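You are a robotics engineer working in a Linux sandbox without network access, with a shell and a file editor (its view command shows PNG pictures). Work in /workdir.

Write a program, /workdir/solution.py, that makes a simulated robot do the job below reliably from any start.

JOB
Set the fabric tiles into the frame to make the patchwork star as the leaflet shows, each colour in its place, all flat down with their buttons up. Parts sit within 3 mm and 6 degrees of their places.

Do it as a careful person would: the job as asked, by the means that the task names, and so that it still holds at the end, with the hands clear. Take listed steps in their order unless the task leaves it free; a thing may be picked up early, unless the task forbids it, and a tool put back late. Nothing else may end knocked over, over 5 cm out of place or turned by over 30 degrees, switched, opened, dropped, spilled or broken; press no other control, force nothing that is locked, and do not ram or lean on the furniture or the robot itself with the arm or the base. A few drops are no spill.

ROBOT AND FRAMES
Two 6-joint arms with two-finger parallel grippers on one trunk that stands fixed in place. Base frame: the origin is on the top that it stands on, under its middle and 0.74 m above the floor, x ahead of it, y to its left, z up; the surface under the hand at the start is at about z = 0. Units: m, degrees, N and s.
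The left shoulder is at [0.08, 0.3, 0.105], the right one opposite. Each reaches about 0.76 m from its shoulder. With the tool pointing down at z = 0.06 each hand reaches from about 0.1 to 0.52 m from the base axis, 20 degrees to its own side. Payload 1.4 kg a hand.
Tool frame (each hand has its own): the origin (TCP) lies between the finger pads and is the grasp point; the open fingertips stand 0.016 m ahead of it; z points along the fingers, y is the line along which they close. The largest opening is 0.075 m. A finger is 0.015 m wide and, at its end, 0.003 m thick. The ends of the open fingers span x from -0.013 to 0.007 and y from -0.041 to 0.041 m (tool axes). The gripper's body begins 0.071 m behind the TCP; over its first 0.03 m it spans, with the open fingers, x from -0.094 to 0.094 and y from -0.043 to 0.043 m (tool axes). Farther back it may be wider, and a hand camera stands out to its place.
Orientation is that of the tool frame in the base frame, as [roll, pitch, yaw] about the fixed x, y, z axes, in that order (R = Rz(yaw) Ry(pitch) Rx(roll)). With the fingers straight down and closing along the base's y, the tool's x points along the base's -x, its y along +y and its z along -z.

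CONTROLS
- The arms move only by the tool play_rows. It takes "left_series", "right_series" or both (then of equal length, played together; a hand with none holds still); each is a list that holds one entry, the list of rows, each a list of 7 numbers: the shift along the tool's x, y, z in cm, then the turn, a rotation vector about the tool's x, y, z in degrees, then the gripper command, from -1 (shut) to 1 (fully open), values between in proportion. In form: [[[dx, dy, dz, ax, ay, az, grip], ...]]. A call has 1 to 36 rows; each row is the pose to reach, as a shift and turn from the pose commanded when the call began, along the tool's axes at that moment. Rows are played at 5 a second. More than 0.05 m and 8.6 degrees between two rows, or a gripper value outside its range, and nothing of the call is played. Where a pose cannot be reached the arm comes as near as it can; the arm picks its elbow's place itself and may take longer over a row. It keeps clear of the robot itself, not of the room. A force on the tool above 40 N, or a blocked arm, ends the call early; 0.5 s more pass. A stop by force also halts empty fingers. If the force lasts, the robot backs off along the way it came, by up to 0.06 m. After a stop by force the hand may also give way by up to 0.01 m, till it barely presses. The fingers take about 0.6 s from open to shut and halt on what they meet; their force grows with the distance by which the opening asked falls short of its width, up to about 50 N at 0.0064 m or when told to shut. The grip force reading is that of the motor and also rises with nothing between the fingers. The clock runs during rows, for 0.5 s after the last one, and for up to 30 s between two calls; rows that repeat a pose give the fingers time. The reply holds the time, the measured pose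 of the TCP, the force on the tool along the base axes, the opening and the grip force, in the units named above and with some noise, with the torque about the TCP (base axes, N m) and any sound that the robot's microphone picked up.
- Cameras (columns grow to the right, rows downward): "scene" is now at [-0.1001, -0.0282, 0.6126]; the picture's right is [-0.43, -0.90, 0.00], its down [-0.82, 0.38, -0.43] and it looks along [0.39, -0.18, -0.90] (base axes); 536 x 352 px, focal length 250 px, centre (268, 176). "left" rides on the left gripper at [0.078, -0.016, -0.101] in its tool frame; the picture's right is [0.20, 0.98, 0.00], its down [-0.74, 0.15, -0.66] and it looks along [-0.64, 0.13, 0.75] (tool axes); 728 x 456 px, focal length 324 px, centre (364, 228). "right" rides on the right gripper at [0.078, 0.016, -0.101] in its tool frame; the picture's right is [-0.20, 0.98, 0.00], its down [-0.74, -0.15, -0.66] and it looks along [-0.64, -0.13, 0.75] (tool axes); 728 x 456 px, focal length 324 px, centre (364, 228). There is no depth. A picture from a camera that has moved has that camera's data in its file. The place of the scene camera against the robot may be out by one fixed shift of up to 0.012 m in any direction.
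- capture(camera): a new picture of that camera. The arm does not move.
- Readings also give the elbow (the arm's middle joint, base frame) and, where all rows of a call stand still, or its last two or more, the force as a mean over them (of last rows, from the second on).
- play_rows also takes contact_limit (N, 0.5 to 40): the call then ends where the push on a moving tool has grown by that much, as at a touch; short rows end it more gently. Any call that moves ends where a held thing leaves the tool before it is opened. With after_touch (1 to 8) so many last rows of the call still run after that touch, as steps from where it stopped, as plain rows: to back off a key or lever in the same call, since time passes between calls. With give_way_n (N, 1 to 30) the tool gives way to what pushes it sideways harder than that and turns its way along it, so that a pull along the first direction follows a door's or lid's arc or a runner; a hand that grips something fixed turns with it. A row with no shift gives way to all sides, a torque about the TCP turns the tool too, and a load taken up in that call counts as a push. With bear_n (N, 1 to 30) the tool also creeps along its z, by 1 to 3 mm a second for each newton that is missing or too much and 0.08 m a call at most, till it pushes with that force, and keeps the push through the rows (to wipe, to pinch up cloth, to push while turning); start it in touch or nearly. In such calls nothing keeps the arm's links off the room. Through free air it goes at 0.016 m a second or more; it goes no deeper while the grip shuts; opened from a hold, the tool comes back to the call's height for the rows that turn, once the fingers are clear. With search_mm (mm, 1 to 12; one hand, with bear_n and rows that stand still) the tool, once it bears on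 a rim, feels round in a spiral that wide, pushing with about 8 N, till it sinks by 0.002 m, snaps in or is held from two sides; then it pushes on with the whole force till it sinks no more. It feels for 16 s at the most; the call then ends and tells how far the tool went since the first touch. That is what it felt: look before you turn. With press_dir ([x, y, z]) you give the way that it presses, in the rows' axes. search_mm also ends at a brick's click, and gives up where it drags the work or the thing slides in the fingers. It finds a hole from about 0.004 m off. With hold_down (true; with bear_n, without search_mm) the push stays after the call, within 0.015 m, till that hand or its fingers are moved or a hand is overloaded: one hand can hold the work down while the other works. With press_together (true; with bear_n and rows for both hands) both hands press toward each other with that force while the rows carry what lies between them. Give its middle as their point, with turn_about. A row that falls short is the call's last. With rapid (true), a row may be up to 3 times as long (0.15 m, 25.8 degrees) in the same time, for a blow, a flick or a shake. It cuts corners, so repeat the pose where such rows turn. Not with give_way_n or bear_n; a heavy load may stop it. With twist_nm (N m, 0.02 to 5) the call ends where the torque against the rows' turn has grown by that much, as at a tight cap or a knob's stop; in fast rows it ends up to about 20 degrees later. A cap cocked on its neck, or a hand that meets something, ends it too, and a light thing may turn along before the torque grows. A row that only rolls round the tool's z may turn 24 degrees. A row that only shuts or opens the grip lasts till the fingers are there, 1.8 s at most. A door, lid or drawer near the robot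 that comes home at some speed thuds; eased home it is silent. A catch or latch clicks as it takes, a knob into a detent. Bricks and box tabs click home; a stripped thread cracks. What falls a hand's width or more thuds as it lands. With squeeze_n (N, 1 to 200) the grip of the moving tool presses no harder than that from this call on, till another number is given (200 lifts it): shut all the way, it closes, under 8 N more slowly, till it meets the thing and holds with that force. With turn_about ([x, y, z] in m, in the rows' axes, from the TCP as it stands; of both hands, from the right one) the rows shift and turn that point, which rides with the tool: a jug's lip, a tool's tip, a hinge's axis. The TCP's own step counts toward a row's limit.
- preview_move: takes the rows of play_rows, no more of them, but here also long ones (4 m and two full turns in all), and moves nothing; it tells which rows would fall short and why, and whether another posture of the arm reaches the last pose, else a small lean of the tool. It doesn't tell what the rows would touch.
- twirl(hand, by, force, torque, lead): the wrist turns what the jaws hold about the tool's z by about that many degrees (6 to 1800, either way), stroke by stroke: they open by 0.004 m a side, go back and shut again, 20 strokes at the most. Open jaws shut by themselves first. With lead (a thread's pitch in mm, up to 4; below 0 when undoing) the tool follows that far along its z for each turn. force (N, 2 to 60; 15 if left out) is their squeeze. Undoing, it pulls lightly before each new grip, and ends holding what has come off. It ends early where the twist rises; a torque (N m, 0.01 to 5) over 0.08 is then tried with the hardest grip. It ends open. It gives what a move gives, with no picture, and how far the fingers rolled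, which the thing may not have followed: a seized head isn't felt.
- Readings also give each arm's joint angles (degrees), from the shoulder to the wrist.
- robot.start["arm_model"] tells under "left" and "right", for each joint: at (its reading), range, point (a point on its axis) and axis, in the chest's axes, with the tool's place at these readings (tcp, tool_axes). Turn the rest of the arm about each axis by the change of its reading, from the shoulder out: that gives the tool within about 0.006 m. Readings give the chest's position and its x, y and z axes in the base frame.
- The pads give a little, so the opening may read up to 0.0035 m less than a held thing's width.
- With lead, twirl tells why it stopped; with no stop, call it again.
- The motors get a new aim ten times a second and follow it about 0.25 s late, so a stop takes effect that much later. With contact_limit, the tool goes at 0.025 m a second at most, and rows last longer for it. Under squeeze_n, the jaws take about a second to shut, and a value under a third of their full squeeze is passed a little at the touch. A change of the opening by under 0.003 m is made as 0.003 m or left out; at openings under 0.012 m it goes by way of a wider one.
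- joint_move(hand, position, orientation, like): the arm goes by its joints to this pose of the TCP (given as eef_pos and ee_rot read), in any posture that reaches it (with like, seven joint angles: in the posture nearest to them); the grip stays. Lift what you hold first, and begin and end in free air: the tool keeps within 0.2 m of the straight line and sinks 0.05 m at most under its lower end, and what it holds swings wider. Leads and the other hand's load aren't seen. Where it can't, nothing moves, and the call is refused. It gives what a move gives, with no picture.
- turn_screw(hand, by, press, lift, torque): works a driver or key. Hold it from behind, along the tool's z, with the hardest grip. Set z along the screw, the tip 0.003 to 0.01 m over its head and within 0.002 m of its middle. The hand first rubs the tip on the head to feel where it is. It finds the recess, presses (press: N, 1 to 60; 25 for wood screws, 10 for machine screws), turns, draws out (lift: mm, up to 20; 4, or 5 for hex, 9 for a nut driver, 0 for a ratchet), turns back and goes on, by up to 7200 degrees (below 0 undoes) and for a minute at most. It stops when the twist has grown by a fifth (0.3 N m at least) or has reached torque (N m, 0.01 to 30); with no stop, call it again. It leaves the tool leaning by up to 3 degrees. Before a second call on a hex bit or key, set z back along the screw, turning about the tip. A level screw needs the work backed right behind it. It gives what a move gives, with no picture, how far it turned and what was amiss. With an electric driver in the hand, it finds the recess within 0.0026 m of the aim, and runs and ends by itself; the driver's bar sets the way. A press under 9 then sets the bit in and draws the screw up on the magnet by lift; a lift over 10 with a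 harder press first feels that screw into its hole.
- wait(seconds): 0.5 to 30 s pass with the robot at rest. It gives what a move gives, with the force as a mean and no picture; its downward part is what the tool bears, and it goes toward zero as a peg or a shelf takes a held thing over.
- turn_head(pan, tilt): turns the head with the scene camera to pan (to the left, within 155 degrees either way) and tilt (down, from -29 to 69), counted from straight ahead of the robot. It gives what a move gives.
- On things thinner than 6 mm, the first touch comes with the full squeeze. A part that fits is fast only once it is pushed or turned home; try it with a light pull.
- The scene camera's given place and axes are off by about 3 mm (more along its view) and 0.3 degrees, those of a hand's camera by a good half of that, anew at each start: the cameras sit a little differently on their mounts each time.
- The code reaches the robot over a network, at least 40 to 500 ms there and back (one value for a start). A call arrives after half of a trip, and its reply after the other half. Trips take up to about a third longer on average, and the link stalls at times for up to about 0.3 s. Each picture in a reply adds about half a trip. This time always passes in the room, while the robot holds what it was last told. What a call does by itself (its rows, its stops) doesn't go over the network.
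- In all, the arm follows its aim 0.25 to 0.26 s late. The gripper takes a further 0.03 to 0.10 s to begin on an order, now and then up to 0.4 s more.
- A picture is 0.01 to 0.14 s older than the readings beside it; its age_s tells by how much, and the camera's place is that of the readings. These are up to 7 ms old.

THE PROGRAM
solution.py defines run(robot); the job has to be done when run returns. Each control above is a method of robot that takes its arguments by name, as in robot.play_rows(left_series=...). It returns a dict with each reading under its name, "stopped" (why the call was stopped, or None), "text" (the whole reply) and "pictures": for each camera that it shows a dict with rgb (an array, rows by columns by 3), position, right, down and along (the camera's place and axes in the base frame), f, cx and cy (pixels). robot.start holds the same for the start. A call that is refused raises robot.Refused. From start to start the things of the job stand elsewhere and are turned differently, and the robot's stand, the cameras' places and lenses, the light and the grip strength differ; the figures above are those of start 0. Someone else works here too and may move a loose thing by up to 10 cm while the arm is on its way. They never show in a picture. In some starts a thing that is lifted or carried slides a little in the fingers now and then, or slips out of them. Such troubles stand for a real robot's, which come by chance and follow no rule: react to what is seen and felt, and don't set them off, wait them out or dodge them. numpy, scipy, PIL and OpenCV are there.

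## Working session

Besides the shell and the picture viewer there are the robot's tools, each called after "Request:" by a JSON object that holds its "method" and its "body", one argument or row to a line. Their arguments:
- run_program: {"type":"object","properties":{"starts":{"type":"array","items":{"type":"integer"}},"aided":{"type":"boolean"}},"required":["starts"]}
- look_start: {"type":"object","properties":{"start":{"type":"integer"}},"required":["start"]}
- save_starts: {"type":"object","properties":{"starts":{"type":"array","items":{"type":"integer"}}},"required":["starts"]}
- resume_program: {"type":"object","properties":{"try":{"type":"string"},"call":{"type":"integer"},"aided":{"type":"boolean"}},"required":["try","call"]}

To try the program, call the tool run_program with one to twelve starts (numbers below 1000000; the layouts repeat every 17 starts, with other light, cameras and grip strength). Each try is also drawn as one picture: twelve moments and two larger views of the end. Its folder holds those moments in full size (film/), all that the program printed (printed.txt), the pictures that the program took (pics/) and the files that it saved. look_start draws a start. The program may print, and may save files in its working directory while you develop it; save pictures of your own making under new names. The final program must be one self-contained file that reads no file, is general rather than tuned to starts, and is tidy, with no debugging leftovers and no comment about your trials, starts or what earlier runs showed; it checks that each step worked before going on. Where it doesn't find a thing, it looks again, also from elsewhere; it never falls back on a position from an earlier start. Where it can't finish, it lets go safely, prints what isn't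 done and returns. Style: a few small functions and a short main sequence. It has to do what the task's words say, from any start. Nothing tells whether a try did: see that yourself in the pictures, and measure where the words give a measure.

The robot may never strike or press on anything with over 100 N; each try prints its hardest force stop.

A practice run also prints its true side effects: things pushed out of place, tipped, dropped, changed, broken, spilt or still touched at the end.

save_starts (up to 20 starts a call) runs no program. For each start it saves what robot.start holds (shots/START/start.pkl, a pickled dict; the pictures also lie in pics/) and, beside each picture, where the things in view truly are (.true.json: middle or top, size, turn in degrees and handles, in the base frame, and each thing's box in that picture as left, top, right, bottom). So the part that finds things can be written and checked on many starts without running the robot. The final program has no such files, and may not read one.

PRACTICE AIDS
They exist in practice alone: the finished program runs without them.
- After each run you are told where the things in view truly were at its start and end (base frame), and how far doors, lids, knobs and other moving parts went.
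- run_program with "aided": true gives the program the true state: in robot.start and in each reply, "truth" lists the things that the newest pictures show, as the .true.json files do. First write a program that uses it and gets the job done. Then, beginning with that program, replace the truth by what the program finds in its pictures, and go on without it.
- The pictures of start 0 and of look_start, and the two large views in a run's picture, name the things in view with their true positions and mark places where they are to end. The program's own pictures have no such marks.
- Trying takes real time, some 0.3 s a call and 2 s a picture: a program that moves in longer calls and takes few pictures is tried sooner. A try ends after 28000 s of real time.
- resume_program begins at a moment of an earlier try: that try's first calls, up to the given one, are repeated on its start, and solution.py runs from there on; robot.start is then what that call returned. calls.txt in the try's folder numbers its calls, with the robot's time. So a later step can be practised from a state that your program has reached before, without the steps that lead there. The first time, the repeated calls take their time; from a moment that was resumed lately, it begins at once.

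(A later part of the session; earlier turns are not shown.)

```bash
cd /workdir && ls && wc -l src/*.py dev/*.py && cat build.sh
```

```text
build.sh
dev
pics
runs
shots
solution.py
src
start0
v
  106 src/a_geom.py
  238 src/b_view.py
  297 src/c_tile.py
  192 src/d_arm.py
  350 src/e_job.py
   49 dev/base.py
   32 dev/e1.py
   17 dev/e2.py
   52 dev/e3.py
   82 dev/e4.py
   57 dev/e5.py
   18 dev/e6.py
   18 dev/e7.py
   98 dev/ffit.py
   21 dev/kfit.py
   39 dev/kfit2.py
   99 dev/kin.py
   14 dev/show.py
   17 dev/showkeep.py
   46 dev/spy.py
   39 dev/tune.py
 1881 total
cd /workdir && cat src/*.py "$@" dev/spy.py > solution.py
```

```bash
cd /workdir && cat src/a_geom.py src/b_view.py
```

```text
"""Sets the fabric tiles into the frame to make the patchwork star of the leaflet."""
from contextlib import suppress
from functools import cached_property

import cv2
import numpy as np
from numpy.linalg import inv, norm
from scipy.spatial.transform import Rotation

DEG = np.pi / 180
UP = np.array([0.0, 0.0, 1.0])


# ---------------------------------------------------------------- poses

def rot(axis, angle):
    i, j = {"x": (1, 2), "y": (2, 0), "z": (0, 1)}[axis]
    R = np.zeros(np.shape(angle) + (3, 3))
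    R[..., i, i] = R[..., j, j] = np.cos(angle)
    R[..., i, j], R[..., j, i], R[..., 3 - i - j, 3 - i - j] = -np.sin(angle), np.sin(angle), 1
    return R


def pose(R=np.eye(3), p=(0, 0, 0)):
    T = np.zeros((R[..., 0] + p).shape[:-1] + (4, 4))
    T[..., :3, :3], T[..., :3, 3], T[..., 3, 3] = R, p, 1
    return T


def apply(T, points):
    """The points as one pose, or each of many, carries them."""
    return np.asarray(points) @ T[..., :3, :3].swapaxes(-1, -2) + (T[:3, 3] if T.ndim == 2 else T[..., None, :3, 3])


def shifted(T, by):
    return pose(T[..., :3, :3], T[..., :3, 3] + by)


def from_twist(v):
    return pose(Rotation.from_rotvec(v[..., 3:]).as_matrix(), v[..., :3])


def twist(T):
    """The shift and the rotation vector of a pose."""
    return np.r_[T[:3, 3], Rotation.from_matrix(T[:3, :3]).as_rotvec()]


def unit(v):
    return v / (norm(v, axis=-1, keepdims=True) + 1e-12)


def tilt(T):
    return np.arccos(np.clip(T[..., 2, 2], -1, 1))


def jacobian(function, x, steps):
    """The pose function(x) and how it changes, in its own axes, along each of the steps."""
    T = function(x)
    changes = inv(T) @ np.array([function(x + 1e-6 * step) for step in steps])
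    return T, changes[:, [0, 1, 2, 2, 0, 1], [3, 3, 3, 1, 2, 0]].T / 1e-6


# ---------------------------------------------------------------- the arms' geometry
# Joints: azimuth, shoulder, elbow, wrist pitch, wrist yaw, roll. side is 1 (left) or -1 (right).

FINGERS_DOWN = np.diag([-1.0, 1.0, -1.0])
WRIST_TO_TCP = np.array([0.044, 0.0, 0.1663])
JOINT_RANGE = np.array([[-145, -85, -68, -176, -86, -117], [145, 115, 84.5, -2.5, 86, 117]]) * DEG
JOINT_MARGIN = np.array([3, 3, 3, 2.5, 3, 7]) * DEG


def arm_foot(side):
    return np.array([0.06, 0.3 * side, 0.0])


def arm_chain(side, q):
    """The places of foot, shoulder, elbow, forearm's end and wrist."""
    s, c = np.sin(np.cumsum(q[1:4])), np.cos(np.cumsum(q[1:4]))
    out = np.cumsum([0, 0.02, 0.264 * s[0], 0.245 * c[1] + 0.06 * s[1], -0.074 * s[2]])
    up = np.cumsum([0, 0.105, 0.264 * c[0], 0.06 * c[1] - 0.245 * s[1], -0.074 * c[2]])
    return arm_foot(side) + np.array([out * np.cos(q[0]), out * np.sin(q[0]), up]).T


def forward(side, q):
    R = rot("z", q[0]) @ rot("y", q[1] + q[2] + q[3]) @ rot("x", q[4]) @ rot("z", q[5]) @ FINGERS_DOWN
    return pose(R, arm_chain(side, q)[-1] + R @ WRIST_TO_TCP)


def inverse(side, T):
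    """The joint angles for one tool pose or many, whether in range or not."""
    x, y, z = np.moveaxis(T[..., :3, 3] - T[..., :3, :3] @ WRIST_TO_TCP - arm_foot(side), -1, 0)
    M = rot("z", -np.arctan2(y, x)) @ T[..., :3, :3] @ FINGERS_DOWN
    pitch = np.arctan2(M[..., 0, 2], M[..., 2, 2])
    out, up = np.hypot(x, y) - 0.02 + 0.074 * np.sin(pitch), z - 0.105 + 0.074 * np.cos(pitch)
    a, b = 0.264, np.hypot(0.245, 0.06)
    d = np.clip(np.hypot(out, up), 0.02, a + b - 1e-6)
    shoulder = np.arctan2(out, up) - np.arccos((a * a + d * d - b * b) / (2 * a * d))
    elbow = np.pi - np.arccos((a * a + b * b - d * d) / (2 * a * b)) - np.arctan2(0.245, 0.06)
    return np.stack([np.arctan2(y, x), shoulder, elbow, pitch - shoulder - elbow,
                     np.arcsin(np.clip(-M[..., 1, 2], -1, 1)), np.arctan2(M[..., 1, 0], M[..., 1, 1])], -1)


def in_range(q):
    return ((q > JOINT_RANGE[0] + JOINT_MARGIN) & (q < JOINT_RANGE[1] - JOINT_MARGIN)).all(-1)


# ---------------------------------------------------------------- pictures

class View:
    """A picture, the pose of its camera, and which of its pixels the robot doesn't hide."""

    def __init__(self, picture, camera, solids=(), margin=5):
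        self.rgb = picture["rgb"].astype(np.float32)
        self.camera, self.focal = camera, picture["f"]
        self.centre = np.array([picture["cx"], picture["cy"]]) - 0.5
        self.clear = np.zeros(self.rgb.shape[:2], np.float32)
        self.clear[3:-3, 3:-3] = 1
        for solid in solids:
            self.hide(solid, margin)

    def hide(self, solid, margin):
        if apply(inv(self.camera), solid)[:, 2].max() > 0.02:
            hull = cv2.convexHull(np.clip(self.project(solid), -9000, 9000).round().astype(np.int32))
            cv2.fillConvexPoly(self.clear, hull, 0)
            cv2.polylines(self.clear, [hull], True, 0, 2 * margin + 1)

    def project(self, points):
        local = apply(inv(self.camera), points)
        return local[..., :2] / np.maximum(local[..., 2:], 0.005) * self.focal + self.centre

    def on_plane(self, pixels, height):
        xy = (np.asarray(pixels) - self.centre) / self.focal
        rays = np.concatenate([xy, np.ones_like(xy[..., :1])], -1) @ self.camera[:3, :3].T
        return self.camera[:3, 3] + rays * (height - self.camera[2, 3]) / np.minimum(rays[..., 2:], -0.01)

    def scale(self, points):
        """Pixels per metre at the points."""
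        return self.focal / np.maximum(apply(inv(self.camera), points)[..., 2], 0.005)

    @cached_property
    def brightness(self):
        return cv2.GaussianBlur(self.rgb @ np.float32([0.5, 0.4, 0.1]), (0, 0), 0.7)

    @cached_property
    def colours(self):
        return colour_maps(self)


def camera_pose(picture):
    axes = np.c_[picture["right"], picture["down"], picture["along"]]
    return pose(Rotation.from_matrix(axes).as_matrix(), picture["position"])


def sample(image, pixels):
    """The image's values at an array of pixels of shape (rows, columns, 2)."""
    return cv2.remap(image, pixels.astype(np.float32), None, cv2.INTER_LINEAR)


def peaks(response, offsets):
    """Where each row of the response is highest, between samples, and how high."""
    rows, j = np.arange(len(response)), response[:, 1:-1].argmax(1) + 1
    before, top, after = response[rows, j - 1], response[rows, j], response[rows, j + 1]
    part = np.clip(0.5 * (after - before) / np.maximum(2 * top - before - after, 1e-6), -1, 1)
    return offsets[j] + part * (offsets[1] - offsets[0]), top * (top >= np.maximum(before, after))


def fit_edges(view, measure, start, prior, spread, reaches):
    """Fits a pose to the edges that measure(pose, reach) finds, held to a prior pose.

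    Gives the pose, the information that the edges hold on it, and which of them fit."""
    T, stiffness = start, inv(spread)
    for reach in reaches:
        points, normals, found, weights = measure(T, reach)
        if len(points) < 8:
            return T, np.zeros((6, 6)), np.zeros(1, bool)
        for _ in range(3):
            misses = [((view.project(apply(T @ from_twist(step), points)) - found) * normals).sum(1)
                      for step in np.vstack([np.zeros(6), 1e-6 * np.eye(6)])]
            miss, slopes = misses[0], (np.array(misses[1:]) - misses[0]) / 1e-6
            trusted = slopes * weights / (1 + (miss / (0.3 * reach)) ** 2)
            information = trusted @ slopes.T
            pull = trusted @ miss + stiffness @ twist(inv(prior) @ T)
            T = T @ from_twist(-np.linalg.solve(information + stiffness, pull))
    return T, information, (abs(miss) < 1.3) & (weights > 0)


def search(score, trials, spread, rounds=12):
    """Breeds the vector with the best score(vectors, step) from first trials, in ever smaller steps."""
    random = np.random.default_rng(0)
    for step in 0.78 ** np.arange(rounds):
        best = trials[np.argsort(-score(trials, step))[:int(8 + 40 * step)]]
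        changes = random.multivariate_normal(0 * trials[0], spread, 240, check_valid="ignore")
        trials = np.vstack([best, random.choice(best, len(changes)) + step * changes])
    return best[0]


# ---------------------------------------------------------------- the frame

CELL = 0.046
FRAME_HALF = 0.105
FRAME_FLOOR = 0.010
FRAME_TOP = 0.018
RIB, RIM_INSIDE, RIM_OUTSIDE = range(3)


def frame_lines():
    """Points along the ribs' crests and the rim's edges, the way across each, and its kind."""
    lines = [((CELL, -0.085, 0.016), (CELL, 0.085, 0.016), RIB, 40),
             ((CELL + 0.008, 0.008, 0.016), (CELL + 0.037, 0.037, 0.016), RIB, 10),
             ((CELL + 0.037, -0.037, 0.016), (CELL + 0.008, -0.008, 0.016), RIB, 10),
             ((0.09075, -0.085, FRAME_TOP), (0.09075, 0.085, FRAME_TOP), RIM_INSIDE, 30),
             ((FRAME_HALF, -0.1, FRAME_TOP), (FRAME_HALF, 0.1, FRAME_TOP), RIM_OUTSIDE, 30)]
    rows = [np.r_[R @ point, R @ unit(np.cross(np.subtract(b, a), UP)), kind]
            for R in (rot("z", k * np.pi / 2) for k in range(4))
            for a, b, kind, count in lines for point in np.linspace(a, b, count)]
    rows = np.array(rows)
    return rows[:, :3], rows[:, 3:6], rows[:, 6]


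FRAME_POINTS, FRAME_ACROSS, FRAME_KINDS = frame_lines()


def frame_edges(view, T, reach):
    points, across = apply(T, FRAME_POINTS), FRAME_ACROSS @ T[:3, :3].T
    pixels = view.project(points)
    along = unit(view.project(points + 1e-3 * np.cross(across, T[:3, 2])) - pixels)
    normals = np.c_[along[:, 1], -along[:, 0]]
    offsets = np.arange(-reach, reach + 0.1, 0.5)

    def slope(aside):
        at = pixels[:, None] + normals[:, None] * (offsets + aside[:, None])[..., None]
        return sample(view.brightness, at + normals[:, None] / 2) - sample(view.brightness, at - normals[:, None] / 2)

    half_rib = 0.0014 * view.scale(points) * (FRAME_KINDS == RIB)
    rise, fall = slope(-half_rib), -slope(half_rib)
    ridge = np.where(np.minimum(rise, fall) > 0, 2 * rise * fall / (abs(rise + fall) + 1e-6), 0)
    shift, strength = peaks(np.where((FRAME_KINDS == RIB)[:, None], ridge, rise), offsets)
    faces_away = ((view.camera[:3, 3] - points) * across).sum(1) < -0.003
    seen = (sample(view.clear, pixels[None])[0] > 0.99) & (faces_away | (FRAME_KINDS != RIM_OUTSIDE))
    found = pixels + normals * shift[:, None]
    return FRAME_POINTS[seen], normals[seen], found[seen], 1.0 * (strength[seen] > 2.5)


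def fit_frame(view, prior, spread):
    """The frame's pose in a view; where the prior is vague, its ribs are searched for first."""
    start = prior
    if np.trace(spread[:3, :3]) > 0.003 ** 2:
        ridges = cv2.morphologyEx(np.log(view.brightness + 10), cv2.MORPH_TOPHAT, np.ones((13, 13)))
        ridges = np.clip(ridges, 0, 0.6) * view.clear

        def score(twists, step):
            blur = 1.5 + 4.5 * step
            image = cv2.GaussianBlur(ridges, (0, 0), blur) - cv2.GaussianBlur(ridges, (0, 0), 3 * blur)
            ribs = apply(prior @ from_twist(twists), FRAME_POINTS[FRAME_KINDS == RIB][::2])
            return sample(image, view.project(ribs)).sum(1)

        trials = np.random.default_rng(1).multivariate_normal(np.zeros(6), spread, 5000, check_valid="ignore")
        start = prior @ from_twist(search(score, trials, 0.5 ** 2 * spread))
    return fit_edges(view, lambda T, reach: frame_edges(view, T, reach), start, prior, spread, (8, 5, 3, 2))


# ---------------------------------------------------------------- calibration

class Calibration:
    """A Kalman filter on each arm's errors (joint zeros, sag, camera mount) and the frame's place."""

    ARM_SPREAD = np.r_[[2.5 * DEG] * 6, 0.3 * DEG, 0.4 * DEG, 0.007, 0.007, [0.0013] * 3, [0.15 * DEG] * 3]
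    SAG = np.array([0.25 * DEG, 0.5 * DEG, -0.02, -0.015])
    BACKLASH = np.array([0.18, 0.06, 0.0, 0.06, 0.09, 0.05]) * DEG
    PLAY = np.diag([0.0005] * 3 + [0.15 * DEG] * 3) ** 2
    PART = {1: slice(3, 19), -1: slice(19, 35)}

    def __init__(self):
        self.state = np.zeros(35)
        self.spread = np.diag(np.r_[np.ones(3), self.ARM_SPREAD, self.ARM_SPREAD] ** 2)

    def guess_frame(self, x, y, yaw):
        self.state[:3] = x, y, yaw + np.pi / 2 * round((self.state[2] - yaw) / (np.pi / 2))
        self.spread[:3], self.spread[:, :3] = 0, 0
        self.spread[:3, :3] = np.diag([0.01, 0.01, 2.5 * DEG]) ** 2

    def frame(self, state=None):
        x, y, yaw = (self.state if state is None else state)[:3]
        return pose(rot("z", yaw), (x, y, 0))

    def joint_errors(self, side, q, state=None):
        own = (self.state if state is None else state)[self.PART[side]]
        angles = q.copy()
        angles[..., 1:4] = np.cumsum(q[..., 1:4], -1) + [0, np.pi / 2, 0]
        return own[:6] + np.r_[0, self.SAG + own[6:10], 0] * np.sin(angles)

    def tool(self, arm, state=None):
        slack = self.BACKLASH * np.clip((arm.aim - arm.q) / (0.2 * DEG), -1, 1)
        return forward(arm.side, arm.q + self.joint_errors(arm.side, arm.q, state) - slack)

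    def camera(self, arm, state=None):
        own = (self.state if state is None else state)[self.PART[arm.side]]
        return self.tool(arm, state) @ arm.mount @ from_twist(own[10:])

    def frame_from(self, arm, state):
        return jacobian(lambda x: inv(self.camera(arm, x)) @ self.frame(x), state, np.eye(len(state)))

    def update(self, arm, view):
        """Learns from the frame in a hand's view. Gives the frame's pose in the camera's axes, or None."""
        drift = np.r_[0.0002, 0.0002, 0.1 * DEG, 0.02 * self.ARM_SPREAD, 0.02 * self.ARM_SPREAD]
        P = self.spread + np.diag(drift ** 2)
        expected, J = self.frame_from(arm, self.state)
        T, information, fits = fit_frame(view, view.camera @ expected, J @ P @ J.T + self.PLAY)
        debug("frame %.2f of %d" % (fits.mean(), len(fits)), mm(inv(view.camera @ expected) @ T))
        if fits.mean() < 0.5:
            return None
        seen, state = inv(view.camera) @ T, self.state
        noise = inv(information + np.eye(6)) + self.PLAY
        for _ in range(3):
            expected, J = self.frame_from(arm, state)
            gain = P @ J.T @ inv(J @ P @ J.T + noise)
            state = self.state + gain @ (twist(inv(expected) @ seen) + J @ (state - self.state))
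        P = P - gain @ J @ P
        self.state, self.spread = state, (P + P.T) / 2
        return seen


def read_joints(name, side, reply):
    """The joint angles that best agree with both the joints' and the tool's readings."""
    a = reply[name + "_joint angles"]
    q = np.array([-side * a[0], a[1], a[3] - 90, a[4] - 90, side * (a[5] - 90), side * a[6]]) * DEG
    turn = Rotation.from_euler("xyz", reply[name + "_ee_rot"], degrees=True).as_matrix()
    T, J = jacobian(lambda x: forward(side, x), q, np.eye(6))
    weights = np.array([4.0, 4.0, 4.0, 0.7, 0.7, 0.7]) ** 2
    miss = twist(inv(T) @ pose(turn, reply[name + "_eef_pos"]))
    return q + np.linalg.solve(J.T * weights @ J + np.eye(6), J.T * weights @ miss)


FINGER = np.array([[0.005, 0, 0.016], [-0.003, 0, 0.016], [0.005, 0.003, 0.016], [-0.003, 0.003, 0.016],
                   [0.003, 0.009, -0.004], [-0.016, 0, 0.0], [-0.07, 0, -0.05], [-0.065, 0.03, -0.066],
                   [0.0, 0, -0.055], [0.0, 0.023, -0.055], [-0.03, 0.026, -0.071], [-0.03, 0, -0.071]])
PALM = np.array([[x, y, z] for x in (-0.09, -0.022) for y in (-0.046, 0.046) for z in (-0.1, -0.064)])


def gripper_solids(tool, gap):
    finger = FINGER + [0, gap / 2, 0]
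    return [apply(tool, part) for part in (finger, finger * [1, -1, 1], PALM)]
```

```bash
cd /workdir && cat src/c_tile.py src/d_arm.py
```

```text
# ---------------------------------------------------------------- colours
# A hue is (log red/blue, log green^2/(red*blue)), evened out for brightness: shadows hardly change it.
# Each surface has the two ends of its range of hues, and how far it strays from that range.

HUES = {"red": (0.48, -0.22, 1.1, -0.8, 0.08), "teal": (-0.4, 0.5, -0.9, 1.0, 0.13),
        "yellow": (1.15, 0.62, 1.8, 1.1, 0.10), "cream": (0.26, 0.075, 0.32, 0.09, 0.04),
        "blue": (-0.2, -0.07, -0.67, -0.16, 0.065), "wood": (0.52, 0.14, 0.82, 0.14, 0.05),
        "board": (0.02, 0.004, 0.1, 0.014, 0.04), "floor": (0.29, -0.025, 0.42, -0.025, 0.035)}


def hue_of(rgb):
    red, green, blue = np.moveaxis(np.log(rgb + 3), -1, 0)
    red = np.where(rgb[..., 0] > 248, np.maximum(red, 1.6 * green - 0.6 * blue), red)
    hue = np.stack([red - blue, 2 * green - red - blue], -1) * (0.65 + np.maximum(rgb[..., 1:2], 80) / 430)
    return hue - np.float32([0.09, 0]) * np.clip((100 - rgb[..., 1:2]) / 55, 0, 1)


def hue_miss(hue, name):
    """The way from a surface's range of hues to each hue."""
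    a, b = np.reshape(np.float32(HUES[name][:4]), (2, 2))
    return hue - a - np.clip((hue - a) @ (b - a) / ((b - a) @ (b - a)), 0, 1)[..., None] * (b - a)


def colour_cast(view):
    """How far the hues of the boards, the table and the frame's floor lie from their usual ones."""
    pixels = np.mgrid[0:view.rgb.shape[1]:5, 0:view.rgb.shape[0]:5].T
    spots, rgb = view.on_plane(pixels, 0), view.rgb[::5, ::5]
    useful = (view.clear[::5, ::5] > 0) & (abs(spots[..., 0] - 0.26) < 0.26) & (rgb.min(-1) > 35) & (rgb.max(-1) < 245)
    misses = (hue_of(rgb[useful])[:, None] - [[0.07, 0.01], [0.58, 0.14], [0.34, -0.02]]).reshape(-1, 2)
    cast = np.zeros(2)
    for width in (0.1, 0.1, 0.07, 0.07, 0.05, 0.05):
        weights = np.exp(-0.5 * ((misses - cast) ** 2).sum(1) / width ** 2)
        cast = weights @ misses / (weights.sum() + 10)
    return cast.astype(np.float32)


def colour_maps(view):
    """For each surface, how likely each pixel shows it."""
    rgb = cv2.GaussianBlur(view.rgb, (0, 0), 0.8)
    hue, grain = hue_of(rgb) - colour_cast(view), 1.5 / (rgb.min(-1) + 3)
    odds = {name: (1 + (hue_miss(hue, name) ** 2).sum(-1) / (6 * (stray ** 2 + grain ** 2))) ** -4
            for name, (*_, stray) in HUES.items()}
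    total = sum(odds.values()) + 1e-4
    return {name: value / total for name, value in odds.items()}


# ---------------------------------------------------------------- tiles
# A tile's origin lies on its underside, under the button.

THICKNESS = 0.012
HEIGHT = 0.024
INRADIUS = 1 - 0.5 ** 0.5


class Prism:
    """A convex prism whose sides face the given ways (degrees), all at one distance from its axis."""

    def __init__(self, ways, distance, heights, roundings):
        sides = np.array([rot("z", way * DEG)[:, 0] for way in ways])
        before = np.roll(sides, 1, 0)
        ring = distance * (sides + before) / (1 + (sides * before).sum(1, keepdims=True))
        low, high = ring + heights[0] * UP, ring + heights[1] * UP
        self.corners = np.vstack([low, high])
        self.planes = np.c_[np.vstack([sides, UP, -UP]), [distance] * len(sides) + [heights[1], -heights[0]]]
        faces, edges = [high, low[::-1]], []
        for k, side in enumerate(before):
            faces.append(np.array([low[k - 1], low[k], high[k], high[k - 1]]))
            edges += [(low[k - 1], low[k], side, -UP, roundings[0]), (high[k - 1], high[k], UP, side, roundings[1]),
                      (low[k] + 0.002 * UP, high[k] - 0.003 * UP, side, sides[k], 0)]
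        self.edges = np.array([np.r_[point, one, other, rounding] for a, b, one, other, rounding in edges
                               for point in midpoints(a, b, 0.004)])
        self.patches = np.vstack([patches(face, 0.002 + distance / 9) for face in faces])

    def hides(self, points, eye):
        """Which points it hides from the eye, or nearly so."""
        ahead = points[:, None] + unit(eye - points)[:, None] * np.arange(0.003, 0.05, 0.0015)[:, None]
        return (ahead @ self.planes[:, :3].T < self.planes[:, 3] + 0.0012).all(2).any(1)


def midpoints(a, b, spacing):
    count = max(round(norm(b - a) / spacing), 1)
    return a + (b - a) * (np.arange(count)[:, None] + 0.5) / count


def patches(face, spacing):
    """Small patches that cover a face: their middles, and their normals times their areas."""
    middle, rows = face.mean(0), []
    for a, b in zip(face - middle, np.roll(face, -1, 0) - middle):
        count = int(norm(np.cross(a, b)) / 2 / spacing ** 2) + 2
        k = np.arange(count)[:, None] + 0.5
        points = middle + np.sqrt(k / count) * (a + (b - a) * (0.618 * k % 1))
        rows += [np.r_[point, np.cross(a, b) / 2 / count] for point in points]
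    return rows


BUTTON = Prism(np.arange(0, 360, 18), 0.007, (0.014, HEIGHT), (0.001, 0.0015))


class Shape(Prism):
    """The padded body of a tile, 2 mm smaller all round than its cell."""

    def __init__(self, ways, cells):
        super().__init__(ways, cells * CELL - 0.002, (0, THICKNESS), (0.002, 0.003))
        self.turns = pose(rot("z", np.array(ways if len(ways) == 4 else [0]) * DEG))
        self.hull = np.vstack([self.corners, BUTTON.corners[20::4]])
        self.radius = norm(self.corners[:, :2], axis=1).max()
        self.middle = self.corners.mean(0)
        self.plateau = self.corners[len(ways):] - 0.001 * UP
        self.tipped = np.array([rot("y", angle * DEG) @ rot("z", -way * DEG) for way in ways for angle in (88, 112, 155)])
        self.edges = self.edges[norm(self.edges[:, :2], axis=1) < self.radius - 0.004]


SQUARE, TRIANGLE = (0, 90, 180, 270), (45, 180, 270)
SHAPES = {"red": Shape(SQUARE, 1), "teal": Shape(TRIANGLE, INRADIUS), "yellow": Shape(TRIANGLE, INRADIUS),
          "cream": Shape(TRIANGLE, INRADIUS * 2 ** 0.5), "blue": Shape(SQUARE, 0.5)}


def star_pattern():
    """Each colour's places in the frame, in the order of the leaflet's steps."""
    near, far = 1 - INRADIUS, 1 + INRADIUS
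    first = {"red": (0, 0, 0), "teal": (far, near, -90), "yellow": (far, -near, 0),
             "cream": (1 + 2 * INRADIUS, 0, -45), "blue": (1.5, 1.5, 0)}
    return {colour: [quarter @ pose(rot("z", turn * DEG), (x * CELL, y * CELL, FRAME_FLOOR))
                     for quarter in SHAPES["red"].turns[:4 if x else 1]]
            for colour, (x, y, turn) in first.items()}


PLACES = star_pattern()


# ---------------------------------------------------------------- seeing a tile

def visible_edges(view, T, prism, other):
    """Points on a prism's edges, their outward normals in the picture, whether each is a crease
    rather than part of the outline, and how far upward the face inside of it looks."""
    corner, one, two, rounding = np.split(prism.edges, [3, 6, 9], 1)
    eye, up = apply(inv(T), view.camera[:3, 3]), T[2, :3]
    sight = unit(eye - corner)
    facing = np.array([(one * sight).sum(1), (two * sight).sum(1)])
    crease = (facing.min(0) > 0.25) & (abs((one - two) @ up) > 0.5) & (rounding[:, 0] > 0)
    outline = (facing.min(0) < 0) & (facing.max(0) >= 0)
    first = np.where(crease, one @ up > two @ up, facing[0] > facing[1])[:, None]
    inner, outer = np.where(first, one, two), np.where(first, two, one)
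    along = unit(np.cross(inner, outer))
    bulge = unit(np.where(crease[:, None], 0.25 * inner + outer, np.cross(along, sight)))
    points = corner + rounding * (bulge - one - two)
    pixels = view.project(apply(T, points))
    step = unit(view.project(apply(T, points + 1e-3 * along)) - pixels)
    seen = (crease | outline) & (abs((along * sight).sum(1)) < 0.85) & ~other.hides(points, eye)
    seen &= sample(view.clear, pixels[None])[0] > 0.99
    return points[seen], np.c_[-step[:, 1], step[:, 0]][seen], crease[seen], (inner @ up)[seen]


def colour_step(strips, by_shade):
    """For strips of colours that run outward, how far each sample is like the inside."""
    inside, outside = strips[:, 1:5].mean(1), strips[:, -5:-1].mean(1)
    step, shade = inside - outside, unit(inside + outside)
    step = np.where(by_shade[:, None], shade, step - 0.85 * shade * (step * shade).sum(1, keepdims=True))
    return (strips * unit(step)[:, None]).sum(2)


def tile_edges(view, colour, T, reach):
    parts = visible_edges(view, T, SHAPES[colour], BUTTON), visible_edges(view, T, BUTTON, SHAPES[colour])
    points, normals, crease, upward = map(np.concatenate, zip(*parts))
    if not len(points):
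        return points, normals, normals, crease
    pixels, on_button = view.project(apply(T, points)), np.arange(len(points)) >= len(parts[0][0])
    offsets = np.arange(-reach - 1.5, reach + 1.6, 0.5)
    at = pixels[:, None] + normals[:, None] * offsets[:, None]
    aside = normals[:, None, ::-1] * [1, -1] * np.where(on_button, 0.8, 1.6)[:, None, None]

    def strips(image):
        return np.mean([sample(image, at + k * aside) for k in range(-2, 3)], 0)

    inside = np.where(on_button[:, None], strips(view.colours["wood"]), strips(view.colours[colour]))
    if reach > 3:
        shift, strength = peaks(inside[:, :-6] - inside[:, 6:], offsets[3:-3])
        weights = (strength > 0.25) * np.where(upward > 0.4, 1, 0.15) * ~crease
    else:
        likeness = colour_step(strips(view.rgb), crease)
        shift, strength = peaks(likeness[:, :-4] - likeness[:, 4:], offsets[2:-2])
        weights = (strength > 3) * np.where(upward > 0.4, inside[:, :4].mean(1) > 0.3, 0.4) * np.where(crease, 0.3, 1)
    global _E; _E = crease, upward, on_button, shift, strength
    return points, normals, pixels + normals * shift[:, None], weights


def tile_evidence(view, colour):
    """A function that tells, for many poses, how many pixels a tile there would explain."""
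    own, other, odd = (cv2.GaussianBlur(image * view.clear, (0, 0), 1.5) for image in
                       (view.colours[colour], 1 - view.colours[colour], view.colours[colour] + (1 - view.colours["wood"]) / 2))
    middles, areas = np.split(SHAPES[colour].patches.astype(np.float32), 2, 1)
    middles = np.vstack([middles, np.float32([0, 0, 0.019])])
    ring = rot("z", np.arange(8) * np.pi / 4)[:, 0, :2] * 0.005

    def evidence(poses):
        local = (inv(view.camera) @ poses).astype(np.float32)
        points, normals = apply(local, middles), areas @ local[:, :3, :3].swapaxes(1, 2)
        scale = view.focal / np.maximum(points[..., 2:], 0.02)
        pixels = points[..., :2] * scale + view.centre.astype(np.float32)
        body, button = pixels[:, :-1], pixels[:, -1:]
        in_front = np.clip(1 - 3 * (unit(points[:, -1]) * local[:, :3, 2]).sum(1), 0, 1)
        hidden = in_front[:, None] * np.clip(2.5 - norm((body - button) / scale[:, -1:], axis=2) / 0.004, 0, 1)
        sizes = np.maximum(-np.einsum("npi,npi->np", points[:, :-1], normals), 0) * scale[:, :-1, 0] ** 3 / view.focal
        lit = np.clip(poses[:, 2, :3] @ unit(areas).T, 0.4, 0.8)
        total = (sizes * (1 - hidden) * (sample(own, body) - lit * sample(other, body))).sum(1)
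        amiss = sample(odd, button + ring * scale[:, -1:]).mean(1)
        return total - in_front * amiss * np.pi * (0.008 * scale[:, -1, 0]) ** 2

    return evidence


def spread_of(across, height, lean, turn):
    return np.diag([across, across, height, lean * DEG, lean * DEG, turn * DEG]) ** 2


class Tile:
    """A tile fitted to a view near a prior pose: its pose, how uncertain that is, and how well it fits."""

    def __init__(self, view, colour, prior, spread):
        sight = np.r_[unit(apply(inv(prior), view.camera[:3, 3])), 0, 0, 0]
        across, evidence = np.eye(6) - 0.9 * np.outer(sight, sight), tile_evidence(view, colour)
        loose = across @ inv(inv(spread) + inv(spread_of(0.004, 0.004, 3, 6))) @ across

        def score(twists, step):
            return evidence(prior @ from_twist(twists)) - 8 * (twists @ inv(loose) * twists).sum(1)

        start = prior @ from_twist(search(score, np.zeros((1, 6)), loose, 7))
        self.pose, information, fits = fit_edges(
            view, lambda T, reach: tile_edges(view, colour, T, reach), start, prior, spread, (8, 5, 3, 3))
        self.colour, self.shape, self.spread = colour, SHAPES[colour], inv(0.3 * information + inv(spread))
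        face = self.shape.patches[:, 5].clip(0).sum() * view.scale(self.pose[:3, 3]) ** 2
        self.share, self.cover = fits.mean(), evidence(self.pose[None])[0] / face
        self.support = (fits.sum() - 0.5 * (~fits).sum()) * max(self.cover, 0)

    def refit(self, view):
        return Tile(view, self.colour, self.pose, self.spread + spread_of(0.0012, 0.0008, 0.5, 0.5))


FLAT = np.eye(3)[None]
SLOPING = rot("y", 22 * DEG) @ rot("z", np.arange(8) * 45 * DEG)


def find_tile(views, colour, point, ground, rests):
    """The tile near a point that best explains the views, if it rests in about one of the given ways."""
    shape, found = SHAPES[colour], []
    turns = (rot("z", np.arange(0, 360, 12) * DEG)[:, None] @ rests).reshape(-1, 3, 3)
    places = point - turns @ shape.middle
    places[:, 2] = ground - (turns[:, 2] @ shape.hull.T).min(1)
    poses, evidences = pose(turns, places), [tile_evidence(view, colour) for view in views]
    for step in (0.009, 0.005, 0.003, 0.0015):
        trials = shifted(poses[:, None], step * np.mgrid[-1:2, -1:2, 0:1].reshape(3, -1).T)
        scores = sum(evidence(trials.reshape(-1, 4, 4)) for evidence in evidences).reshape(len(poses), -1)
        poses = trials[np.arange(len(poses)), scores.argmax(1)][np.argsort(-scores.max(1))[:15 + len(poses) // 2]]
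    while len(poses) and len(found) < 2 + len(rests):
        tiles = [Tile(views[0], colour, poses[0], spread_of(0.005, 0.005, 3 if rests is FLAT else 9, 9))]
        for view in views[1:]:
            tiles.append(tiles[-1].refit(view))
        tiles[-1].support, tiles[-1].share = np.mean([(tile.support, tile.share) for tile in tiles], 0)
        found.append(tiles[-1])
        alike = np.einsum("nij,kij->nk", poses[:, :3, :3], (poses[0] @ shape.turns)[:, :3, :3]).max(1)
        poses = poses[alike < 1 + 2 * np.cos(25 * DEG)]
    return max(found, key=lambda tile: tile.support)


# ---------------------------------------------------------------- seeing the table

GRID_STEP = 0.003
GRID = np.moveaxis(np.mgrid[0.04:0.62:GRID_STEP, -0.8:0.8:GRID_STEP, 0.017:0.018], 0, -1)[:, :, 0]


def from_above(view, *names):
    """How likely each point of the table's grid is seen to show one of these surfaces."""
    return sample(sum(view.colours[name] for name in names) * view.clear, view.project(GRID))


def tile_spots(view, colour):
    """The places where a tile of this colour seems to lie, each with how much it does so."""
    size, seen = SHAPES[colour].planes[0, 3] / GRID_STEP, from_above(view, colour)
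    blobs = cv2.GaussianBlur(seen, (0, 0), 0.6 * size) - cv2.GaussianBlur(seen, (0, 0), 2.5 * size)
    tops = (blobs > 0.25) & (blobs == cv2.dilate(blobs, np.ones((2 * int(size) + 3,) * 2)))
    return list(zip(blobs[tops], GRID[tops]))


def spot_frame(view):
    """The frame's x, y and turn, from its wooden rim round the dark floor; None if it isn't in view."""
    inside, wood = from_above(view, "floor", *SHAPES), from_above(view, "wood")
    square = np.moveaxis(np.mgrid[-50:51, -50:51], 0, -1) * GRID_STEP
    found = []
    for yaw in np.arange(-45, 45, 2) * DEG:
        reach = abs(square @ rot("z", yaw)[:2, :2]).max(-1)
        bands = (reach > 0.07) & (reach < 0.09), (reach > 0.092) & (reach < FRAME_HALF)
        match = np.prod([cv2.filter2D(image, -1, band / band.sum()) for image, band in zip((inside, wood), bands)], 0)
        found.append((match.max(), *GRID.reshape(-1, 3)[match.argmax(), :2], yaw))
    global _M; _M = max(found)[0]
    return max(found)[1:] if max(found)[0] > 0.3 else None


# ---------------------------------------------------------------- moving an arm

FULL_OPENING = 0.075
TRAVEL_HEIGHT = 0.06
PARKED = np.array([15, -15, 35, -20, 0, 0]) * DEG
MIDWAY = np.array([0, 12, 8, -20, 0, 0]) * DEG
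RUN_UP = np.array([0.8, 0.8, 1.3, 2, 2, 2]) * DEG

# Balls round the left hand's camera, palm and wrist, in the tool's axes; the right hand mirrors them.
HAND_BALLS = np.array([[0.088, -0.02, -0.108, 0.028], [-0.005, 0.03, -0.085, 0.018], [-0.005, -0.03, -0.085, 0.018],
                       [-0.06, 0.022, -0.09, 0.035], [-0.06, -0.022, -0.09, 0.035], [-0.044, 0.0, -0.17, 0.05]])
FINGER_BOX = np.array([[x, y, 0.016] for x in (0.005, -0.035, -0.07) for y in (-0.035, 0.035)])


class Trouble(Exception):
    """A step didn't work."""


def friction(q):
    """How far each joint trails its aim."""
    return np.array([0.38, 0.6 + 1.05 * np.sin(max(q[1], -0.2)), 0.7, 0.48, 0.5, 0.5]) * DEG


def straight(start, end, step):
    """The poses along a straight way, after its start."""
    change = twist(inv(start) @ end)
    count = int((norm(change[:3]) + 0.1 * norm(change[3:])) / step) + 1
    return list(start @ from_twist(np.linspace(0, 1, count + 1)[1:, None] * change))


class Arm:
    """One arm: q holds its joints' readings, aim the joint angles that were last commanded,
    and load, while it holds a tile, that tile's colour and its pose in the tool's axes."""

    def __init__(self, robot, name, calibration):
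        self.robot, self.name, self.calibration = robot, name, calibration
        self.side = 1 if name == "left" else -1
        self.balls = HAND_BALLS * [1, self.side, 1, 1]
        self.opening, self.load, self.parked, self.table_middle = FULL_OPENING, None, False, None
        self.read(robot.start)
        self.mount = inv(forward(self.side, self.q)) @ camera_pose(robot.start["pictures"][name])
        self.aim = self.q

    def read(self, reply):
        self.q = read_joints(self.name, self.side, reply)
        self.gap, self.posture = reply[self.name + "_finger_gap"], reply[self.name + "_joint angles"]

    @property
    def tool(self):
        return self.calibration.tool(self)

    def solids(self):
        """Boxes round the arm's links and its hand."""
        cube, chain = np.mgrid[-1:2:2, -1:2:2, -1:2:2].reshape(3, -1).T, arm_chain(self.side, self.q)
        links = [np.vstack([a + 0.035 * cube, b + 0.035 * cube]) for a, b in zip(chain, chain[1:])]
        hand = np.vstack([self.underside(), *(ball[:3] + 0.8 * ball[3] * cube for ball in self.balls)])
        return links + [apply(self.tool, hand)]

    def underside(self):
        """The corners of the fingertips and of what they hold, in the tool's axes."""
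        tips = FINGER[:4] + [0, self.gap / 2, 0]
        held = [apply(self.load[1], SHAPES[self.load[0]].hull)] if self.load else []
        return np.vstack([tips, tips * [1, -1, 1], *held])

    def joints_for(self, T):
        """What the joints read when the tool truly has this pose, or each of many."""
        q = inverse(self.side, T)
        return q - self.calibration.joint_errors(self.side, q - self.calibration.joint_errors(self.side, q))

    def room(self, T):
        """How far the hand keeps off the tiles' tops, the robot itself, the wall and the leaflet."""
        x, y, z = np.moveaxis(apply(T, self.balls[:, :3]), -1, 0)
        gaps = [z - 0.032, np.hypot(x - 0.06, y - 0.3 * self.side) - 0.052, np.hypot(x, y) - 0.06, self.side * y + 0.2]
        if self.table_middle is not None:
            y, wrist_motor = y - self.table_middle, np.array([0, 0, 0, 0, 0, 0.035])
            leaflet = np.maximum(0.9 * (0.535 + z / 2 - x), np.minimum(abs(y) - 0.235, z - 0.11))
            gaps += [y + 0.59 - wrist_motor, leaflet - wrist_motor]
        base_plate = (abs(apply(T, FINGER_BOX) - arm_foot(self.side)) - [0.035, 0.105, 0.07]).max(-1)
        return np.minimum((np.min(gaps, 0) - self.balls[:, 3]).min(-1), base_plate.min(-1))

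    def effort(self, T):
        """How awkward each tool pose is; infinite where the arm can't take it or come to it from above."""
        q = self.joints_for(T)
        possible = in_range(q) & in_range(self.joints_for(shifted(T, 0.025 * UP))) & (self.room(T) > 0)
        effort = 8 * (np.pi - tilt(T)) ** 2 + (q[..., 1] - 0.4) ** 2 + 0.1 * q[..., 5] ** 2 + 0.04 * q[..., 5] ** 4
        return np.where(possible, effort + np.exp(-abs(self.room(T)) / 0.01), np.inf)

    def raised(self, T):
        """The pose at a height safe for travel, leaning outward as far as the wrist needs that."""
        T = shifted(T, max(TRAVEL_HEIGHT - apply(T, self.underside())[:, 2].min(), 0) * UP)
        axis = unit(np.cross(T[:3, 3] - arm_foot(self.side), UP))
        leaning = pose(Rotation.from_rotvec(np.arange(40)[:, None] * DEG * axis).as_matrix() @ T[:3, :3], T[:3, 3])
        return leaning[in_range(self.joints_for(leaning)).argmax()]

    def play(self, aims, **options):
        """Runs through a list of aims, in as many rows and calls as that takes."""
        aims, steps = list(np.clip(aims, *JOINT_RANGE)), []
        for before, aim in zip([self.aim] + aims, aims):
            change = twist(inv(forward(self.side, before)) @ forward(self.side, aim))
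            count = int(max(norm(change[:3]) / 0.046, norm(change[3:]) / (8 * DEG))) + 1
            steps += list(np.linspace(before, aim, count + 1)[1:])
        for first in range(0, len(steps), 36):
            part, origin = steps[first:first + 36], inv(forward(self.side, self.aim))
            rows = [np.r_[twist(origin @ forward(self.side, aim)) * np.repeat([100, 1 / DEG], 3),
                          2 * self.opening / FULL_OPENING - 1].tolist() for aim in part]
            reply = self.robot.play_rows(**{self.name + "_series": [rows]}, **options)
            self.read(reply)
            self.aim, self.parked = part[-1], False
            if reply["stopped"] or "out of reach" in reply["text"]:
                self.aim = self.q
                raise Trouble(reply["stopped"] or "a pose was out of reach")

    def follow(self, path):
        """Moves through tool poses, with each joint's aim ahead of it by its friction."""
        aims, aim, at = [], self.aim, self.joints_for(self.tool)
        for q in self.joints_for(np.array(path)):
            moving = abs(q - at) > 0.12 * DEG
            aim = np.where(moving, q + np.sign(q - at) * (friction(q) + Calibration.BACKLASH), aim)
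            at = np.where(moving, q, at)
            aims.append(aim)
        self.play(aims + [aim])

    def travel(self, T):
        """Rises, swings over to a pose by a way that has room, and comes down to it."""
        start, end = self.raised(self.tool), self.raised(T)
        first, last = inverse(self.side, start), inverse(self.side, end)
        shares = np.linspace(0, 1, int((abs(last - first) / [5, 5, 5, 7, 7, 7]).max() / DEG) + 2)[1:, None]
        direct, ways = first + shares * (last - first), []
        for detour in (0, 0.3, 0.6, 1):
            joints = direct + detour * np.sin(np.pi * shares) * (MIDWAY - direct) * [0, 1, 1, 1, 1, 0]
            way = [self.raised(forward(self.side, q)) for q in joints]
            ways.append((np.minimum(self.room(np.array(way)) - 0.01, 0).sum() - 0.01 * detour, way))
        self.follow(straight(self.tool, start, 0.012) + max(ways, key=lambda way: way[0])[1] + straight(end, T, 0.012))

    def park(self):
        """Folds the arm out of the way. The last bit goes by the joints, after which the aim is known exactly."""
        if not self.parked:
            goal = self.raised(forward(self.side, PARKED * [self.side, 1, 1, 1, 1, 1]))
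            with suppress(Trouble):
                self.travel(goal)
            aim = self.joints_for(goal)
            T = forward(self.side, aim)
            angles = Rotation.from_matrix(T[:3, :3]).as_euler("xyz", degrees=True)
            self.read(self.robot.joint_move(hand=self.name, position=T[:3, 3].tolist(), orientation=angles.tolist(),
                                            like=self.posture))
            self.aim, self.parked = aim, True

    def align(self, T, way, wanted, within):
        """Brings the tool from about T to the pose that wanted() tells after each look, ready to go on
        along a way. Every try takes the same run-up, so that friction holds each joint back alike."""
        ahead = self.joints_for(shifted(T, 0.01 * way)) - self.joints_for(T)
        signs = np.sign(ahead + 0.3 * DEG * np.array([1, 1, 1, -1, -1, 1]))
        lead = drag = signs * friction(self.q)
        for weight in (0.9, 0.7, 0.5, 0.5, 0.5):
            aim = self.joints_for(T) + lead
            self.play([aim - 2 * drag - signs * RUN_UP] * 2 + [aim - k / 4 * signs * RUN_UP for k in (3, 2, 1, 0, 0)])
            T = wanted()
            lead = lead + weight * (self.aim - self.joints_for(self.tool) - lead)
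            debug("align", mm(inv(self.tool) @ T), (self.aim - self.q) / DEG)
            if norm(twist(inv(self.tool) @ T) * [1, 1, 0.15, 0, 0, 0.04]) < within:
                break
        return T

    def touch(self, start, way, distance):
        """Goes on from an aligned pose till the tool stays behind its aim because it rests on something,
        which is expected at about this distance. Gives how far it got."""
        lead, T = self.aim - self.joints_for(self.tool), start
        give = 0.0015 + 0.008 * norm((start[:3, 3] - arm_foot(self.side))[:2])
        for goal in distance + give * np.arange(1.7, 5):
            before, T = T, shifted(start, goal * way)
            self.play(self.joints_for(np.array(straight(before, T, 0.0022) + [T])) + lead)
            got = (self.tool - start)[:3, 3] @ way
            debug("touch %.1f got %.1f" % (goal * 1000, got * 1000), mm(inv(T) @ self.tool), _ST["last"][self.name + "_wrist_force"])
            if got < goal - give:
                return got
        raise Trouble("nothing was felt under the hand")

    def wiggle(self):
        """Circles the soft wrist, which works a pressed tile off a rib and into its cell."""
        phases = np.arange(12)[:, None] * np.pi / 3
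        circle = np.sin(phases * [0, 0, 0, 1, 1, 0.75] + [0, 0, 0, 0, np.pi / 2, 0]) * [0, 0, 0, 2.5, 2.5, 3] * DEG
        self.play([*(self.aim + circle), self.aim, self.aim])

    def grip(self, opening, **options):
        self.opening = opening
        self.play([self.aim] * 2, **options)

    def look(self):
        picture = self.robot.capture(camera=self.name)["pictures"][self.name]
        return View(picture, self.calibration.camera(self), gripper_solids(self.tool, self.gap))
```

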